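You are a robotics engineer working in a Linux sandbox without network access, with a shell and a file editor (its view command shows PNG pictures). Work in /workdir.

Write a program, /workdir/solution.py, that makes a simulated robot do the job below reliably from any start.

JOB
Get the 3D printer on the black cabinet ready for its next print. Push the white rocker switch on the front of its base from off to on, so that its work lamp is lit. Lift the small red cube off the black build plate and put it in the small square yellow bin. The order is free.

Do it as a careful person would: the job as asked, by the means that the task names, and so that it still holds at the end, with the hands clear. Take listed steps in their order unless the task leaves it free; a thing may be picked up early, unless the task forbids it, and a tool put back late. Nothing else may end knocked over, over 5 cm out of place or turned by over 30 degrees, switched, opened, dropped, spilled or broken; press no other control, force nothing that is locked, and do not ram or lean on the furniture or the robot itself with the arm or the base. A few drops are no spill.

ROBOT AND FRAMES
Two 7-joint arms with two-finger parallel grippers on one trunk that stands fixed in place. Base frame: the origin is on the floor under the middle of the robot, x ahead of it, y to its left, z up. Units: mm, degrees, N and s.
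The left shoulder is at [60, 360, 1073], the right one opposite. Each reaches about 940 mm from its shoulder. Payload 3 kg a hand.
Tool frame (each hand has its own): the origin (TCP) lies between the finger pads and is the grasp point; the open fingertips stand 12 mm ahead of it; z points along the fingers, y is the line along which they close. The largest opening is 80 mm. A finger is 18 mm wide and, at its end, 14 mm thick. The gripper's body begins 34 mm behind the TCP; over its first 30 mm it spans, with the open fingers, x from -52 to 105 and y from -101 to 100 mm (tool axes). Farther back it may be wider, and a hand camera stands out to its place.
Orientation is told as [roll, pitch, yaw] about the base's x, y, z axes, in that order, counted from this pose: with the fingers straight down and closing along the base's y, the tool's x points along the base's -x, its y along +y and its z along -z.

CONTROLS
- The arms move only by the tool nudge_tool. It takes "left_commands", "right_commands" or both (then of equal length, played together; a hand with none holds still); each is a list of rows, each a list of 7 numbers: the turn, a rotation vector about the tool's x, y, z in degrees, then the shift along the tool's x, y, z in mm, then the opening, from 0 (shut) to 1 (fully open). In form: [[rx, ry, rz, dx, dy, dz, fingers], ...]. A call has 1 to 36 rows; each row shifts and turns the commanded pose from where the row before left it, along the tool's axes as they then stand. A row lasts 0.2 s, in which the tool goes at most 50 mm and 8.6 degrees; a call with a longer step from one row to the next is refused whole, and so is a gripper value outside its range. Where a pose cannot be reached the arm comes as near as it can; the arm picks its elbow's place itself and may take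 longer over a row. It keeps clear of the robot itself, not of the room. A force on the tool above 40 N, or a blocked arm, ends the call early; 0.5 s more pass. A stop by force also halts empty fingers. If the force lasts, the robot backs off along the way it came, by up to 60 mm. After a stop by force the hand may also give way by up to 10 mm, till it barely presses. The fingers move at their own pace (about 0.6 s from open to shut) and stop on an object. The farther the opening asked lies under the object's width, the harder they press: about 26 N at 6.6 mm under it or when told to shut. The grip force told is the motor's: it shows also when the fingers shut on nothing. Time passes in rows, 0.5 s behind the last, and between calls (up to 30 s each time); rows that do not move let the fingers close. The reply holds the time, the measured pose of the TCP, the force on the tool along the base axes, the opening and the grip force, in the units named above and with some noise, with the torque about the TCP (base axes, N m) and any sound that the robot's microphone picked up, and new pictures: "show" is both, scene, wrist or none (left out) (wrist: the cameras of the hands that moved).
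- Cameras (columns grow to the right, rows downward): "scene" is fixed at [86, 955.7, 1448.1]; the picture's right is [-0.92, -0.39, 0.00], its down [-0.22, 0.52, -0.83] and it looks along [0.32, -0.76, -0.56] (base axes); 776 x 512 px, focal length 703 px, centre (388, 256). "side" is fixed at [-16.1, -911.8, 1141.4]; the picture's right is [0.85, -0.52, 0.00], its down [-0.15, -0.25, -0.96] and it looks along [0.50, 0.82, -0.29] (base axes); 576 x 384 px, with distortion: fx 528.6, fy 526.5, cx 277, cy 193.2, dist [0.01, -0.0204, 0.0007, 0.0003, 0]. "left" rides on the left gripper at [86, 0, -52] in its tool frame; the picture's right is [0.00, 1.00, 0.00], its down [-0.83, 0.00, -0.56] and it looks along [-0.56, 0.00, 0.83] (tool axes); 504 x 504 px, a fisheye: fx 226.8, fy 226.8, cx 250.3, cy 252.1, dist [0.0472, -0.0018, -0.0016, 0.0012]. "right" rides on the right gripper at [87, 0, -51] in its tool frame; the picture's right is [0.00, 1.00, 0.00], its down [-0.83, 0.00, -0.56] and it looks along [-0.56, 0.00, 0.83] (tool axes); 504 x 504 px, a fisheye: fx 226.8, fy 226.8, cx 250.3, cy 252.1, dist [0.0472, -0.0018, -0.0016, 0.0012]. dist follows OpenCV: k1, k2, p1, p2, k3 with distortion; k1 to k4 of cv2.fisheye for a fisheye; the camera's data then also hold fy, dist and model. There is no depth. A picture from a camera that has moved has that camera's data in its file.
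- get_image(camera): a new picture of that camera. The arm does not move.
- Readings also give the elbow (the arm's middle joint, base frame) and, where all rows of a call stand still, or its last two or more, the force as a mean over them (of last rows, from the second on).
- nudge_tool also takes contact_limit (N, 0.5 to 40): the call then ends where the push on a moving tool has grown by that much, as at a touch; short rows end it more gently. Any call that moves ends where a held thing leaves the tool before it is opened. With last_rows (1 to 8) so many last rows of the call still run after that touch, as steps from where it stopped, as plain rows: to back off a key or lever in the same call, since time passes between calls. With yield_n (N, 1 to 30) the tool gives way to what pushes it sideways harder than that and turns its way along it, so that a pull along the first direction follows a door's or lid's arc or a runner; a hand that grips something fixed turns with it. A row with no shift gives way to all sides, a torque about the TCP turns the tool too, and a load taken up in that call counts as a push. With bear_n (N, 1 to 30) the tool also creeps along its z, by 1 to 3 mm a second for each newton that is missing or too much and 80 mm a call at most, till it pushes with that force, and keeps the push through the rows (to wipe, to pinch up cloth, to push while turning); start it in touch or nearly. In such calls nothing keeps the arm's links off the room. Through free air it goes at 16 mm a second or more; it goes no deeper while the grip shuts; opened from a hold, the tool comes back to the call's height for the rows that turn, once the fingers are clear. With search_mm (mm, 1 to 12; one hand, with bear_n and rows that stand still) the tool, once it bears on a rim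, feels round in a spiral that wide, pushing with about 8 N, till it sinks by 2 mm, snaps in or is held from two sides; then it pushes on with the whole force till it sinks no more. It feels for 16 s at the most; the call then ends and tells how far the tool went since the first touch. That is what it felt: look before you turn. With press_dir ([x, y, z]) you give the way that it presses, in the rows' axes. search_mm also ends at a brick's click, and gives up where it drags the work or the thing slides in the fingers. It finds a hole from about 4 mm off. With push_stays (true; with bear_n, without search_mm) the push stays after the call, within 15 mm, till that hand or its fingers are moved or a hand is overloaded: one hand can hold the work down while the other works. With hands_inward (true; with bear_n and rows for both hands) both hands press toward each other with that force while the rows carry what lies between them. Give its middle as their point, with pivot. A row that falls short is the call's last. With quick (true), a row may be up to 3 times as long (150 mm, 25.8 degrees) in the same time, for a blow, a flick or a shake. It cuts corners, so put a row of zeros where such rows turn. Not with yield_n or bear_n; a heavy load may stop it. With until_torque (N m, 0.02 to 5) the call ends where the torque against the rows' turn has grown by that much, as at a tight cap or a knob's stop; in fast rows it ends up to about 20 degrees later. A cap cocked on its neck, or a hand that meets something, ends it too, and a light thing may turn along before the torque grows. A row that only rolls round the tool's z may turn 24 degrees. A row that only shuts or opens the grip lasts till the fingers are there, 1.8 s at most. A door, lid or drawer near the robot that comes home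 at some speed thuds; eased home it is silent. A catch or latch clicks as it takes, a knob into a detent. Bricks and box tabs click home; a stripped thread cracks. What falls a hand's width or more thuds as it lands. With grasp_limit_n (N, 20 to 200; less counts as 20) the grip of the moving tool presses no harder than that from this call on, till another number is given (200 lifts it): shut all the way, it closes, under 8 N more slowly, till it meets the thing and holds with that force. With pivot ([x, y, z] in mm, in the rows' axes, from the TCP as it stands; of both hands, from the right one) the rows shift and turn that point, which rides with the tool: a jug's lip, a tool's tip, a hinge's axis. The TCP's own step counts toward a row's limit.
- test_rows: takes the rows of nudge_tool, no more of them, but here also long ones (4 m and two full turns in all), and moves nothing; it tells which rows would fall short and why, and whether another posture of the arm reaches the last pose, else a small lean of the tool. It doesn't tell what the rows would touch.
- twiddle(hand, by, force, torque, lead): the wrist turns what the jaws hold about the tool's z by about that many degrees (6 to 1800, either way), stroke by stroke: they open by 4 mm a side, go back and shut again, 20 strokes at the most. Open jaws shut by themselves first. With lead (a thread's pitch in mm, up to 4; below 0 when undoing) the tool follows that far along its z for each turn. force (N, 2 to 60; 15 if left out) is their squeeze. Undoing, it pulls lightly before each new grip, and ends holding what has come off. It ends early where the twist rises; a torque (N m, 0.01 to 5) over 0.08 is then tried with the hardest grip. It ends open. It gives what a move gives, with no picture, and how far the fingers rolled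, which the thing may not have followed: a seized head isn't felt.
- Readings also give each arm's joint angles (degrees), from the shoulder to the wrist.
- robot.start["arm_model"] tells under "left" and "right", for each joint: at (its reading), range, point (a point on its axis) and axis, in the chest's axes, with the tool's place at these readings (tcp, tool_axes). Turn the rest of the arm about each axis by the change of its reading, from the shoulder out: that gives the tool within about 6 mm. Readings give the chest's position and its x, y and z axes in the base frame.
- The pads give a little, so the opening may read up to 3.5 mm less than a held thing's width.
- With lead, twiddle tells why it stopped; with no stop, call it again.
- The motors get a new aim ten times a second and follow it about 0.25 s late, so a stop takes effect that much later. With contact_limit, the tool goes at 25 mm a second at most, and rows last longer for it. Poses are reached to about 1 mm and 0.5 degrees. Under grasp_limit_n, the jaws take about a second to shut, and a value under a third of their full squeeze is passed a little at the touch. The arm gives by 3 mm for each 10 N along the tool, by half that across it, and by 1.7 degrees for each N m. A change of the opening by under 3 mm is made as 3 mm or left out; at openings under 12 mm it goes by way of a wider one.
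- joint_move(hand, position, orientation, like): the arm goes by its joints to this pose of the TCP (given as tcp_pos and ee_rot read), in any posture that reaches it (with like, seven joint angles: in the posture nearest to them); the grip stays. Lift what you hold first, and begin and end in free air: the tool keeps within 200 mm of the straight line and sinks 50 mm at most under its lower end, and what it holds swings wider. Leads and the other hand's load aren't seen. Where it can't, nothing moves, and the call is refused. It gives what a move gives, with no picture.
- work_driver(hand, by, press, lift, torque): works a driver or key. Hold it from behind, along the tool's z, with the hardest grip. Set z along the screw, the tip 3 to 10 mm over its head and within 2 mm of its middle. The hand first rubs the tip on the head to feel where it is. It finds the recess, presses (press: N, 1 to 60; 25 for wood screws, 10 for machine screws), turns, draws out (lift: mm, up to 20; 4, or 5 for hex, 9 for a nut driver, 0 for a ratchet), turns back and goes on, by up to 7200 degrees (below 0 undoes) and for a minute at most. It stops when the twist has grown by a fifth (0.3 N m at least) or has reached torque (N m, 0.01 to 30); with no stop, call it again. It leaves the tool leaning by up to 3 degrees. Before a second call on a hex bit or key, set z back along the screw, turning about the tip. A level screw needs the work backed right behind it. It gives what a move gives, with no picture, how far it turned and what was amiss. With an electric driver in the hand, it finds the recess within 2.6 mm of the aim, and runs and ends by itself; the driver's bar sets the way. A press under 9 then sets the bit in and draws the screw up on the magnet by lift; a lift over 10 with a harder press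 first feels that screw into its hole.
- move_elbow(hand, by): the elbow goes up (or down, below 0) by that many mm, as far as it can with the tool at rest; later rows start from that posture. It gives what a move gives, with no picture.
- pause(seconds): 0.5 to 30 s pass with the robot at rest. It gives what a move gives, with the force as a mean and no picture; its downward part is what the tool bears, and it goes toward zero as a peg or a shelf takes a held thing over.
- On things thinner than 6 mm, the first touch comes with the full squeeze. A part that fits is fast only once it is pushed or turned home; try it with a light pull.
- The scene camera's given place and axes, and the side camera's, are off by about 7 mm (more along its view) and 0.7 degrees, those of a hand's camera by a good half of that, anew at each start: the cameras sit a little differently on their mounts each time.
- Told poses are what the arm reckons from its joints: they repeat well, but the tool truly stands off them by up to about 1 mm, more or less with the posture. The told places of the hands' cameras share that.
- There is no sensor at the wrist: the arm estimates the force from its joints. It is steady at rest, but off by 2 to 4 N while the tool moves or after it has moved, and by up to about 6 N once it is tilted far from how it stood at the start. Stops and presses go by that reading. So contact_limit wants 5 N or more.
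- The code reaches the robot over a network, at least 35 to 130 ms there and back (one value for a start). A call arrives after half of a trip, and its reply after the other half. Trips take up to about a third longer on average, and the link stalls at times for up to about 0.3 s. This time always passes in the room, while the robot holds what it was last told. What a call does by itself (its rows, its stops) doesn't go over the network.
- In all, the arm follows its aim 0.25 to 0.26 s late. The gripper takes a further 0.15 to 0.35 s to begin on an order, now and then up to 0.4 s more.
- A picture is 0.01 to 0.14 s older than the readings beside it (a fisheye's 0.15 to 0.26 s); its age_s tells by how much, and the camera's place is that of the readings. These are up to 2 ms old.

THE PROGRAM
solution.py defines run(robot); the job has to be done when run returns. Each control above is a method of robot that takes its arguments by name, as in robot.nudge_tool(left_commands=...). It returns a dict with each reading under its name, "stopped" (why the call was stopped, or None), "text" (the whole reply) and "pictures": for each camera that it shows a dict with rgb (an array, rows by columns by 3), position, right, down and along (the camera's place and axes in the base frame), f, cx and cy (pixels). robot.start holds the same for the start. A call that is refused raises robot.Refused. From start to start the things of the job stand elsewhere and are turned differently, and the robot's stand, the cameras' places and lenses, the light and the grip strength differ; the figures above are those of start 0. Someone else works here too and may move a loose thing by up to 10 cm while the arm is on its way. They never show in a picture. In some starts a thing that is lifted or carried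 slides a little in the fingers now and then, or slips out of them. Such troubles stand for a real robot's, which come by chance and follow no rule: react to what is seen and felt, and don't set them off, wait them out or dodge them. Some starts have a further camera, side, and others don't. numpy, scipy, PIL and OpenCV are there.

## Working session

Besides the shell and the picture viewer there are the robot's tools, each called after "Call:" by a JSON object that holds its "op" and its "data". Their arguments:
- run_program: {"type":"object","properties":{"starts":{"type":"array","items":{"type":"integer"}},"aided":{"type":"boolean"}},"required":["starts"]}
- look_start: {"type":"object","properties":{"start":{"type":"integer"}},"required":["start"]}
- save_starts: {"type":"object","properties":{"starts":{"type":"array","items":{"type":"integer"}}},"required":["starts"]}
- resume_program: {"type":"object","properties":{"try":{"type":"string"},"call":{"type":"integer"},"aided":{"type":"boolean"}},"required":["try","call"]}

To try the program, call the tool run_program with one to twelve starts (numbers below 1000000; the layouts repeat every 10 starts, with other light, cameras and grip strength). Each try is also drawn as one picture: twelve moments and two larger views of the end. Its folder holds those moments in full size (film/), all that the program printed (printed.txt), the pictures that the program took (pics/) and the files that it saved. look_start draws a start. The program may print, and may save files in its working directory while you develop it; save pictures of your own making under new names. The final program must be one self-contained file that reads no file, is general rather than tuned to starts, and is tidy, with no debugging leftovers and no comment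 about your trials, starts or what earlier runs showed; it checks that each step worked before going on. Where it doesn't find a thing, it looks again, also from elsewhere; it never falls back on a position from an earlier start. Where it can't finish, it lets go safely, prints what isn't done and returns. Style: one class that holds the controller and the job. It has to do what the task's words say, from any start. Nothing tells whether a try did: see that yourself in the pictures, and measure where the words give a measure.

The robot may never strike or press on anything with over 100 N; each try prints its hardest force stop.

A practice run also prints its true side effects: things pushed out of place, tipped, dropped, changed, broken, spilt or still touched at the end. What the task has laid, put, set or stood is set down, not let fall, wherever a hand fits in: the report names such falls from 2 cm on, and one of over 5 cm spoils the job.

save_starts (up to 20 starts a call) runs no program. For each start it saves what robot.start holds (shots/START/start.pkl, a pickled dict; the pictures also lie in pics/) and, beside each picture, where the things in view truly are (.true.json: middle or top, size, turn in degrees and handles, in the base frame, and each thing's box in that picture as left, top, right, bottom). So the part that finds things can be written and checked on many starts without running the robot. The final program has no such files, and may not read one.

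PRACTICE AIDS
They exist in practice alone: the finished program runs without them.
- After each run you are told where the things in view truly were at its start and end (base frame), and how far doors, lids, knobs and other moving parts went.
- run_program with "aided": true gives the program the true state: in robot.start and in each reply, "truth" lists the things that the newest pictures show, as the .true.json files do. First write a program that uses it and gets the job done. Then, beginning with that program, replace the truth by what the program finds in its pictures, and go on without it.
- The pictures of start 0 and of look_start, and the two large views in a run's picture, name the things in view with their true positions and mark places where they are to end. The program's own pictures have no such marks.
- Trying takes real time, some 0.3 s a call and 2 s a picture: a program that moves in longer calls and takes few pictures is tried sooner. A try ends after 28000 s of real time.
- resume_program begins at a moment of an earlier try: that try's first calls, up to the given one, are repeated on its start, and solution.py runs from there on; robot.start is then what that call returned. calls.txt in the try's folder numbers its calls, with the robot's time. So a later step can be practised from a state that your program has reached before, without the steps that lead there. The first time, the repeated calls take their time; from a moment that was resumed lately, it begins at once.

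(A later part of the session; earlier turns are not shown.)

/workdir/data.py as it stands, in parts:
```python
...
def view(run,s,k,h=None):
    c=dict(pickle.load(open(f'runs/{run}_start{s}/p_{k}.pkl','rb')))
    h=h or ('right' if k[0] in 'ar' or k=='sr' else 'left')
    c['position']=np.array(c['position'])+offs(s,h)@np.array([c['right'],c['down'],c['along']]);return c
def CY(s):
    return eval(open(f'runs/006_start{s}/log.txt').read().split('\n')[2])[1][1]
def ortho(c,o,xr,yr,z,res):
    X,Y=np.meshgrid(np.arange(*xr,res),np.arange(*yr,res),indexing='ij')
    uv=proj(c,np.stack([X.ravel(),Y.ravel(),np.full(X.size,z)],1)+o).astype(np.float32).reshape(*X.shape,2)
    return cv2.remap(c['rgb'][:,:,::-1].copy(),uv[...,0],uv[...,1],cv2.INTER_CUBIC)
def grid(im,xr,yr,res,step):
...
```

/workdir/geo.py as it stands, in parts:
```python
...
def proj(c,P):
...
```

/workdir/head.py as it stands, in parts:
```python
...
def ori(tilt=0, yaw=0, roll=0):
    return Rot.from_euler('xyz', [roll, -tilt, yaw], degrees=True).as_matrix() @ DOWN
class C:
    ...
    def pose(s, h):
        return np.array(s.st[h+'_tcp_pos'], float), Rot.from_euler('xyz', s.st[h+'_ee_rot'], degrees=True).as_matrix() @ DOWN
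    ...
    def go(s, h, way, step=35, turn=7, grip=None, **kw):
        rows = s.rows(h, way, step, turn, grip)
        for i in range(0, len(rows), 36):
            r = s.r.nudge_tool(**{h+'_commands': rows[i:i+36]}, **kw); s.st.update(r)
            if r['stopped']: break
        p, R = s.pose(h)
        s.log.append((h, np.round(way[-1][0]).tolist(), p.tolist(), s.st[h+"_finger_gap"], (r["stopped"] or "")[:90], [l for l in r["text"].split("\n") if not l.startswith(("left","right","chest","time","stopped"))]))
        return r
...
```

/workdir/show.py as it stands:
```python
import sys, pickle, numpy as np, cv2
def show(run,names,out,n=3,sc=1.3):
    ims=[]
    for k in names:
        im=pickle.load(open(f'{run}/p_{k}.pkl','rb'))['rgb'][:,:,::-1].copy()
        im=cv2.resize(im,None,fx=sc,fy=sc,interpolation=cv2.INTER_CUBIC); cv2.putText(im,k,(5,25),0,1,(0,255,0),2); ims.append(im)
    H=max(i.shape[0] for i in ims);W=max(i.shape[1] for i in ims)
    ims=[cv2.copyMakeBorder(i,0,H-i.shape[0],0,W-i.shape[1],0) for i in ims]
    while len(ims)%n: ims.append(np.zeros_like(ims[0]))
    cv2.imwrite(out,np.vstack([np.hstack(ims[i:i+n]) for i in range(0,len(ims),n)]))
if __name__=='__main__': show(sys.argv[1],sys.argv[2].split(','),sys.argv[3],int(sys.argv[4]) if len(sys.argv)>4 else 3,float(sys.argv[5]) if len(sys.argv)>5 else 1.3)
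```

View /workdir/v/a.png

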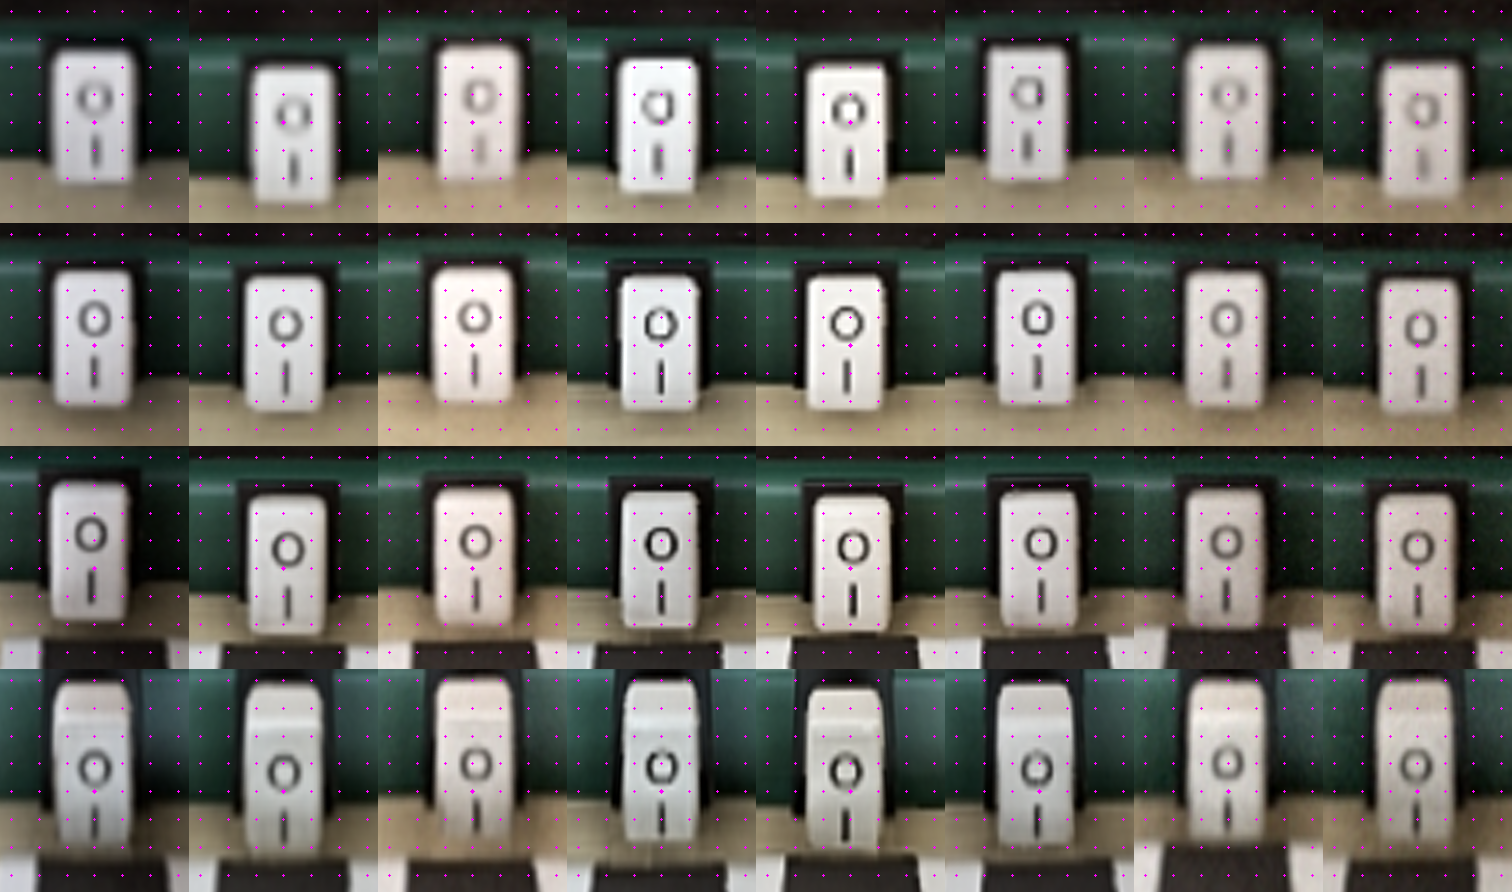

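```bash
cd /workdir; python - <<'E'
head=open('head.py').read()
open('solution.py','w').write(head+'''
def run(robot):
    c = C(robot); T={}
    def see(h, name):
        r = robot.get_image(camera=h); pickle.dump(r['pictures'][h], open(f'p_{name}.pkl','wb'))
        for t in r['truth']: T[t['name']] = t
        print(name, 'cube', T.get('test cube',{}).get('centre'), 'plate', T.get('build plate',{}).get('centre'), T.get('build plate',{}).get('yaw'), 'bed', T.get('print bed',{}).get('now'), c.st['left_tcp_pos'], c.st['left_contact_force'], c.log[-1][4][:20])
    print(robot.test_rows(left_commands=[[0,0,0,0,0,-50,1]]))
    print(robot.test_rows(left_commands=[[0,0,0,0,0,-50,1],[0,0,0,0,-600,300,1]]))
    cu = np.array([763,30,747.]); R=ori(53)
    c.go('left', [(cu+[-45,0,22], R)], grip=.6, step=15); see('left','m1')
    R=ori(35)
    c.go('left', [([690,80,790], ori(45)),([710,80,770], R),([722,80,760], R)], grip=0, step=15); see('left','m2')
    c.go('left', [([722,80,740], R)], step=2, contact_limit=6); see('left','m3')
    pd=(R.T@np.array([0,0,-1.])).tolist()
    for k,d in enumerate((-50,-50,-30,65,65,10)):
        p,_=c.pose('left')
        rows=[[0,0,0,0,0,0,0]]*(4 if k==0 else 1)+c.rows('left',[(p+[d,0,0], R)],step=8)
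        r=robot.nudge_tool(left_commands=rows, bear_n=22, press_dir=pd); c.st.update(r); print(r['stopped']); see('left',f'n{k}')
''')
E
python show.py runs/006_start6 l5,l6,l7,l8 v/a.png 4 0.8
```

```text
(no output)
```

Call:
{"op": "resume_program", "data": {"try": "006_start2", "call": 20, "aided": true}}

```text
start 2: the program ran to its end; ended at 42 s after 20 calls; force stops 1, the hardest at 46 N; side effects: build plate is still touched; cube was dragged, not carried; picture: runs/011_start2/film.png
truly, at the start (base frame, mm): three-d printer light switch middle [575.0, -100.0, 651.0], turned to -12.0 degrees (shut -12.0, open 12.0); test cube middle [763.0, 30.0, 747.0], turned -90.0 degrees; printed bin middle [578.0, 340.0, 620.0], turned -114.0 degrees; filament feed tube middle [744.0, -252.0, 1018.0]; print head middle [716.0, -120.0, 831.0], slid to -0.0 (shut -14.0, open 280.0); print head cable middle [727.0, 75.0, 905.0]; filament dryer dry button middle [721.0, -347.0, 812.0], slid to -0.0 (shut 0.0, open 3.0); three-d printer file button middle [596.0, -224.0, 665.0], slid to -0.0 (shut 0.0, open 3.0); three-d printer print button middle [596.0, -186.0, 665.0], slid to -0.0 (shut 0.0, open 3.0); printer gantry middle [787.0, 108.0, 814.0], slid to -0.0 (shut -16.0, open 240.0); three-d printer purge button middle [578.0, -224.0, 649.0], slid to -0.0 (shut 0.0, open 3.0); three-d printer heat button middle [578.0, -186.0, 649.0], slid to -0.0 (shut 0.0, open 3.0); filament spool middle [885.0, -362.0, 879.0], turned -172.0 degrees; filament dryer heat dial middle [716.0, -507.0, 812.0], turned to 0.0 degrees (shut 0.0, open 120.0); soldering mat middle [455.0, -508.0, 763.0], turned -89.0 degrees; three-d printer belt knob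 middle [491.0, 34.0, 672.0], turned to 135.0 degrees (shut 0.0, open 270.0)
truly, at the end (base frame, mm): three-d printer light switch middle [577.0, -100.0, 651.0], turned to 12.0 degrees (shut -12.0, open 12.0); test cube middle [830.0, 42.0, 747.0], turned -96.0 degrees; printed bin middle [578.0, 340.0, 620.0], turned -114.0 degrees; printer gantry middle [787.0, 108.0, 814.0], slid to -0.0 (shut -16.0, open 240.0); build plate middle [843.0, 32.0, 733.0], turned -90.0 degrees; print bed middle [856.0, 31.0, 725.0], slid to 0.5 (shut 0.0, open 270.0); print head cable middle [727.0, 75.0, 905.0]; three-d printer power switch middle [650.0, 236.0, 646.0], turned to 12.0 degrees (shut -12.0, open 12.0); print head middle [716.0, -120.0, 831.0], slid to -0.0 (shut -14.0, open 280.0); black cabinet top drawer middle [664.0, 37.0, 520.0], slid to 0.0 (shut 0.0, open 360.0); three-d printer belt knob middle [491.0, 34.0, 672.0], turned to 135.0 degrees (shut 0.0, open 270.0); black camera lead middle [734.0, 319.0, 642.0]; orange camera lead middle [733.0, 317.0, 634.0]; tape scrap middle [511.0, 11.0, 600.0], turned -65.0 degrees; filament feed tube middle [744.0, -252.0, 1018.0]; tied coil of cable middle [729.0, 322.0, 607.0], turned -86.0 degrees
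truly, parts that move: three-d printer light switch turns from -12 (shut) to 12 (open) degrees: -12 at the start, -12 to 12 on the way, 12 at the end; print head slides from -14 (shut) to 280 (open) mm: -0 at the start, -0 to -0 on the way, -0 at the end; filament dryer dry button slides from 0 (shut) to 3 (open) mm: -0 at the start, -0 to -0 on the way, -0 at the end; three-d printer file button slides from 0 (shut) to 3 (open) mm: -0 at the start, -0 to -0 on the way, -0 at the end; three-d printer print button slides from 0 (shut) to 3 (open) mm: -0 at the start, -0 to -0 on the way, -0 at the end; printer gantry slides from -16 (shut) to 240 (open) mm: -0 at the start, -0 to -0 on the way, -0 at the end; three-d printer purge button slides from 0 (shut) to 3 (open) mm: -0 at the start, -0 to -0 on the way, -0 at the end; three-d printer heat button slides from 0 (shut) to 3 (open) mm: -0 at the start, -0 to -0 on the way, -0 at the end
.0, 233.0, 645.0], 'now': 12.0, 'shut_open': [-12.0, 12.0]}, {'name': 'filament feed tube', 'centre': [744.0, -252.0, 1018.0], 'corners': [[751.0, -367.0, 1052.0], [705.0, -122.0, 948.0], [705.0, -122.0, 948.0], [745.0, -368.0, 1071.0]], 'top_z': 1093.0}, {'name': 'tape scrap', 'centre': [511.0, 11.0, 600.0], 'size': [16.0, 26.0, 0.0], 'yaw': -65.0, 'tilt': 0, 'foot_top_z': [600.0, 600.0]}, {'name': 'three-d printer print button', 'centre': [596.0, -186.0, 665.0], 'handles': [[595.0, -186.0, 667.0]], 'moves': 'slides', 'axis': [0.65, 0.0, -0.76], 'now': -0.0, 'shut_open': [0.0, 3.0]}, {'name': 'three-d printer heat button', 'centre': [578.0, -186.0, 649.0], 'handles': [[577.0, -186.0, 651.0]], 'moves': 'slides', 'axis': [0.65, 0.0, -0.76], 'now': -0.0, 'shut_open': [0.0, 3.0]}, {'name': 'filament dryer dry button', 'centre': [721.0, -347.0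, 812.0], 'handles': [[719.0, -347.0, 812.0]], 'moves': 'slides', 'axis': [1.0, 0.0, 0.0], 'now': -0.0, 'shut_open': [0.0, 3.0]}, {'name': 'black cabinet top drawer', 'centre': [664.0, 37.0, 520.0], 'handles': [[467.0, 37.0, 510.0]], 'moves': 'slides', 'axis': [-1.0, 0.0, 0.0], 'now': 0.0, 'shut_open': [0.0, 360.0]}], 'pictures': {}}
m1 cube [827.0, 45.0, 747.0] plate [844.0, 30.0, 733.0] -90.0 bed 0.0 [718.8, 31.0, 769.4] [1.9, -0.3, 1.7] 
m2 cube [827.0, 45.0, 747.0] plate [844.0, 30.0, 733.0] -90.0 bed 0.0 [721.6, 80.1, 760.8] [0.8, -0.2, 2.0] 
m3 cube [827.0, 45.0, 747.0] plate [844.0, 30.0, 733.0] -90.0 bed -0.0 [722.2, 79.9, 749.0] [1.4, 0.4, 2.4] stopped in row 9 (le
None
n0 cube [781.0, 44.0, 747.0] plate [798.0, 30.0, 733.0] -90.0 bed 46.0 [675.7, 79.4, 748.7] [6.2, 1.5, 23.7] stopped in row 9 (le
None
n1 cube [730.0, 44.0, 747.0] plate [747.0, 29.0, 733.0] -90.0 bed 96.0 [625.2, 79.4, 748.8] [6.5, 2.9, 23.5] stopped in row 9 (le
None
n2 cube [700.0, 44.0, 747.0] plate [717.0, 29.0, 733.0] -90.0 bed 125.7 [595.2, 79.0, 748.9] [7.0, 0.4, 22.0] stopped in row 9 (le
None
n3 cube [761.0, 44.0, 747.0] plate [778.0, 31.0, 733.0] -90.0 bed 66.0 [657.4, 79.4, 748.9] [-4.6, 4.5, 21.9] stopped in row 9 (le
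None
n4 cube [826.0, 43.0, 747.0] plate [843.0, 30.0, 733.0] -90.0 bed 0.1 [722.1, 79.0, 748.7] [-3.4, 5.0, 22.1] stopped in row 9 (le
stopped in row 3 (left hand): the force on the tool passed its limit at 46 N (the readings are from after the stop); the commanded pose is now the measured one
n5 cube [830.0, 42.0, 747.0] plate [843.0, 32.0, 733.0] -90.0 bed 0.5 [723.5, 76.6, 749.2] [0.6, -1.2, 3.4] stopped in row 9 (le
```

View /workdir/v/a.png

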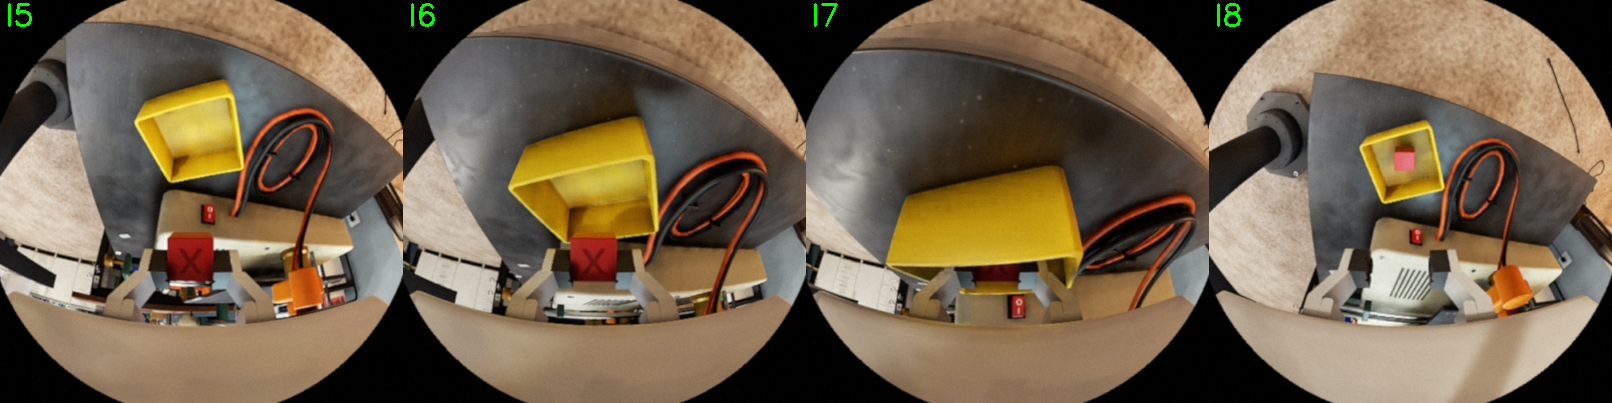

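```bash
cd /workdir; head -2 runs/011_start2/printed.txt | sed "s/'truth'.*//" | cut -c1-900; python - <<'E'
from data import *
# colour samples of cube / bin / distractors
import colorsys
for s in range(2,10):
    cy=CY(s);L=open(f'runs/006_start{s}/log.txt').read().split('\n');b=eval(L[2])[3]
    out=[]
    for k,P in (('l0',[763,cy,759]),('l0',[750.5,cy-7,747]),('l2',[750.5,cy-8,747]),('sl',[763,cy,759]),('l8',[b[0],b[1]+3,628]),('sl',[b[0],b[1],604]),('l5',[b[0],b[1],604]),('l0',[491,cy+4,684]),('l0',[725,cy+235,765])):
        c=view('006',s,k);u,v=proj(c,P)[0].round().astype(int);px=c['rgb'][v,u]
        h=cv2.cvtColor(px[None,None].astype(np.float32)/255,cv2.COLOR_RGB2HSV)[0,0]
        out.append(f'{(h[0]+180)%360-180:4.0f},{h[1]:.2f},{h[2]:.2f}')
    print(s,' | '.join(out))
E
```

```text
{'stopped': None, 'text': 'every row is in reach', 'every row is in reach': '', 
{'stopped': None, 'text': 'left hand would fall short: row 2 (row 2: the arm is stretched; short by 402.0 mm and 0.0 degrees; no clear posture reaches the last pose from here)', 'left hand would fall short': 'row 2 (row 2: the arm is stretched; short by 402.0 mm and 0.0 degrees; no clear posture reaches the last pose from here)', 
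2   -1,0.77,0.81 |   -0,0.88,0.57 |    0,0.86,0.34 |    1,0.86,0.64 |   52,0.63,1.00 |   44,0.90,0.74 |   51,0.54,0.93 |   52,0.47,0.90 |   33,0.88,0.88
3   -0,0.83,0.61 |   -1,0.95,0.33 |    0,0.86,0.38 |    1,0.84,0.60 |   -2,0.57,0.84 |   43,0.92,0.76 |   49,0.70,0.86 |   48,0.53,0.76 |   33,0.86,0.78
4   -0,0.79,0.68 |   -1,0.94,0.35 |    1,0.92,0.35 |    2,0.77,0.65 |   -6,0.47,0.82 |   42,0.91,0.76 |   48,0.61,0.84 |   45,0.57,0.75 |   35,0.85,0.82
5   -1,0.81,0.62 |    0,0.90,0.36 |    0,0.88,0.29 |    0,0.82,0.65 |  -11,0.38,0.80 |   46,0.85,0.79 |   56,0.48,0.89 |   55,0.45,0.81 |   35,0.91,0.78
6    0,0.76,0.74 |   -1,0.91,0.42 |    1,0.92,0.35 |    1,0.83,0.68 |   -4,0.43,0.87 |   42,0.95,0.72 |   51,0.62,0.89 |   52,0.44,0.91 |   36,0.84,0.92
7   -1,0.80,0.71 |   -1,0.97,0.37 |   -2,0.90,0.32 |    1,0.84,0.64 |   -4,0.56,0.85 |   40,0.95,0.69 |   50,0.55,0.92 |   46,0.55,0.84 |   34,0.83,0.87
8   -0,0.80,0.72 |    0,0.92,0.47 |   -2,0.92,0.30 |    1,0.86,0.66 |   -4,0.54,0.85 |   42,0.93,0.77 |   51,0.59,0.86 |   51,0.48,0.91 |   35,0.81,0.97
9   -0,0.76,0.80 |   -1,0.93,0.46 |    0,0.86,0.36 |    1,0.84,0.65 |   -5,0.45,0.97 |   43,0.91,0.82 |   51,0.52,0.92 |   52,0.42,0.93 |   36,0.84,1.00
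```

```bash
cd /workdir; python - <<'E'
from data import *
xr=(80,200);yr=(-180,180);res=.25
ims=[]
for s,k in ((6,'l0'),(2,'l1'),(5,'l1')):
    o=np.array([576,CY(s),600.])
    ims.append(grid(ortho(view('006',s,k),o,xr,yr,134.4,res),xr,yr,res,10))
cv2.imwrite('v/a.png',np.vstack(ims))
head=open('head.py').read()
open('solution.py','w').write(head+'''
def run(robot):
    c = C(robot)
    def show(r): print(r['stopped'], r['left_tcp_pos'], r['left_ee_rot'], [l for l in r['text'].split('\\n') if not l.startswith(('left_','right','chest','time'))])
    r=c.go('right',[([400,-330,1000],ori())]); print(r['right_tcp_pos'], r['right_joint angles'])
    show(c.go('left',[([560,100,950],ori(30))]))
    show(c.go('left',[([560,-330,1000],ori(30))]))
    show(c.go('left',[([560,100,950],ori(30))]))
    show(c.go('left',[([500,400,1000],ori(0))]))
    show(c.go('left',[([700,1150,1000],ori(0))]))
    show(c.go('left',[([500,400,1000],ori(0))]))
''')
E
```

```text
(no output)
```

Call:
{"op": "resume_program", "data": {"try": "006_start2", "call": 20}}

```text
start 2: the program ran to its end; ended at 43 s after 7 calls; force stops 0; side effects: none; picture: runs/012_start2/film.png
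truly, at the start (base frame, mm): three-d printer light switch middle [575.0, -100.0, 651.0], turned to -12.0 degrees (shut -12.0, open 12.0); test cube middle [763.0, 30.0, 747.0], turned -90.0 degrees; printed bin middle [578.0, 340.0, 620.0], turned -114.0 degrees; filament feed tube middle [744.0, -252.0, 1018.0]; print head middle [716.0, -120.0, 831.0], slid to -0.0 (shut -14.0, open 280.0); print head cable middle [727.0, 75.0, 905.0]; filament dryer dry button middle [721.0, -347.0, 812.0], slid to -0.0 (shut 0.0, open 3.0); three-d printer file button middle [596.0, -224.0, 665.0], slid to -0.0 (shut 0.0, open 3.0); three-d printer print button middle [596.0, -186.0, 665.0], slid to -0.0 (shut 0.0, open 3.0); printer gantry middle [787.0, 108.0, 814.0], slid to -0.0 (shut -16.0, open 240.0); three-d printer purge button middle [578.0, -224.0, 649.0], slid to -0.0 (shut 0.0, open 3.0); three-d printer heat button middle [578.0, -186.0, 649.0], slid to -0.0 (shut 0.0, open 3.0); filament spool middle [885.0, -362.0, 879.0], turned -172.0 degrees; filament dryer heat dial middle [716.0, -507.0, 812.0], turned to 0.0 degrees (shut 0.0, open 120.0); soldering mat middle [455.0, -508.0, 763.0], turned -89.0 degrees; three-d printer belt knob middle [491.0, 34.0, 672.0], turned to 135.0 degrees (shut 0.0, open 270.0)
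truly, at the end (base frame, mm): three-d printer light switch middle [577.0, -100.0, 651.0], turned to 12.0 degrees (shut -12.0, open 12.0); test cube middle [763.0, 30.0, 747.0], turned -90.0 degrees; printed bin middle [578.0, 340.0, 620.0], turned -114.0 degrees; soldering mat middle [455.0, -508.0, 763.0], turned -89.0 degrees; filament feed tube middle [744.0, -252.0, 1018.0]; magnetic hook middle [327.0, -380.0, 651.0], turned -90.0 degrees; filament dryer dry button middle [721.0, -347.0, 812.0], slid to -0.0 (shut 0.0, open 3.0); magnetic hook middle [363.0, -336.0, 621.0], turned 180.0 degrees; three-d printer file button middle [596.0, -224.0, 665.0], slid to -0.0 (shut 0.0, open 3.0); masking tape roll middle [533.0, -300.0, 620.0], turned 60.0 degrees; three-d printer purge button middle [578.0, -224.0, 649.0], slid to -0.0 (shut 0.0, open 3.0); filament dryer heat dial middle [716.0, -507.0, 812.0], turned to 0.0 degrees (shut 0.0, open 120.0); print head cable middle [727.0, 75.0, 905.0]; magnetic hook middle [327.0, -368.0, 596.0], turned -90.0 degrees; three-d printer print button middle [596.0, -186.0, 665.0], slid to -0.0 (shut 0.0, open 3.0); print head middle [716.0, -120.0, 831.0], slid to -0.0 (shut -14.0, open 280.0)
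truly, parts that move: three-d printer light switch turns from -12 (shut) to 12 (open) degrees: -12 at the start, -12 to 12 on the way, 12 at the end; print head slides from -14 (shut) to 280 (open) mm: -0 at the start, -0 to -0 on the way, -0 at the end; filament dryer dry button slides from 0 (shut) to 3 (open) mm: -0 at the start, -0 to -0 on the way, -0 at the end; three-d printer file button slides from 0 (shut) to 3 (open) mm: -0 at the start, -0 to -0 on the way, -0 at the end; three-d printer print button slides from 0 (shut) to 3 (open) mm: -0 at the start, -0 to -0 on the way, -0 at the end; printer gantry slides from -16 (shut) to 240 (open) mm: -0 at the start, -0 to -0 on the way, -0 at the end; three-d printer purge button slides from 0 (shut) to 3 (open) mm: -0 at the start, -0 to -0 on the way, -0 at the end; three-d printer heat button slides from 0 (shut) to 3 (open) mm: -0 at the start, -0 to -0 on the way, -0 at the end
[400.4, -330.5, 999.6] [1.8, -31.8, 3.3, 160.9, 2.3, 50.8, 2.8]
None [559.9, 98.7, 950.1] [0.0, -30.1, 0.0] ["left joints allow a turn about the tool's z of: [280.0, -130.0]"]
None [559.1, -241.8, 988.1] [0.2, -30.0, 0.0] ['left hand out of reach, approached as far as the arm can: row 11 (row 11: the arm would meet the other arm; short by 22.0 mm and 0.0 degrees)', "left joints allow a turn about the tool's z of: [290.0, 0.0]"]
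None [560.5, 100.2, 949.3] [-0.2, -30.2, 0.0] ["left joints allow a turn about the tool's z of: [280.0, -50.0]"]
None [499.6, 400.5, 1001.0] [-0.3, 0.2, -0.2] ["left joints allow a turn about the tool's z of: [250.0, -120.0]"]
None [633.1, 909.7, 1003.4] [0.3, -0.1, 0.3] ['left hand out of reach, approached as far as the arm can: row 16 (row 16: the arm is stretched; short by 13.0 mm and 0.0 degrees)', "left joints allow a turn about the tool's z of: [160.0, -170.0]"]
None [499.1, 400.7, 1001.1] [0.1, 0.0, -0.1] ["left joints allow a turn about the tool's z of: [240.0, -120.0]"]
```

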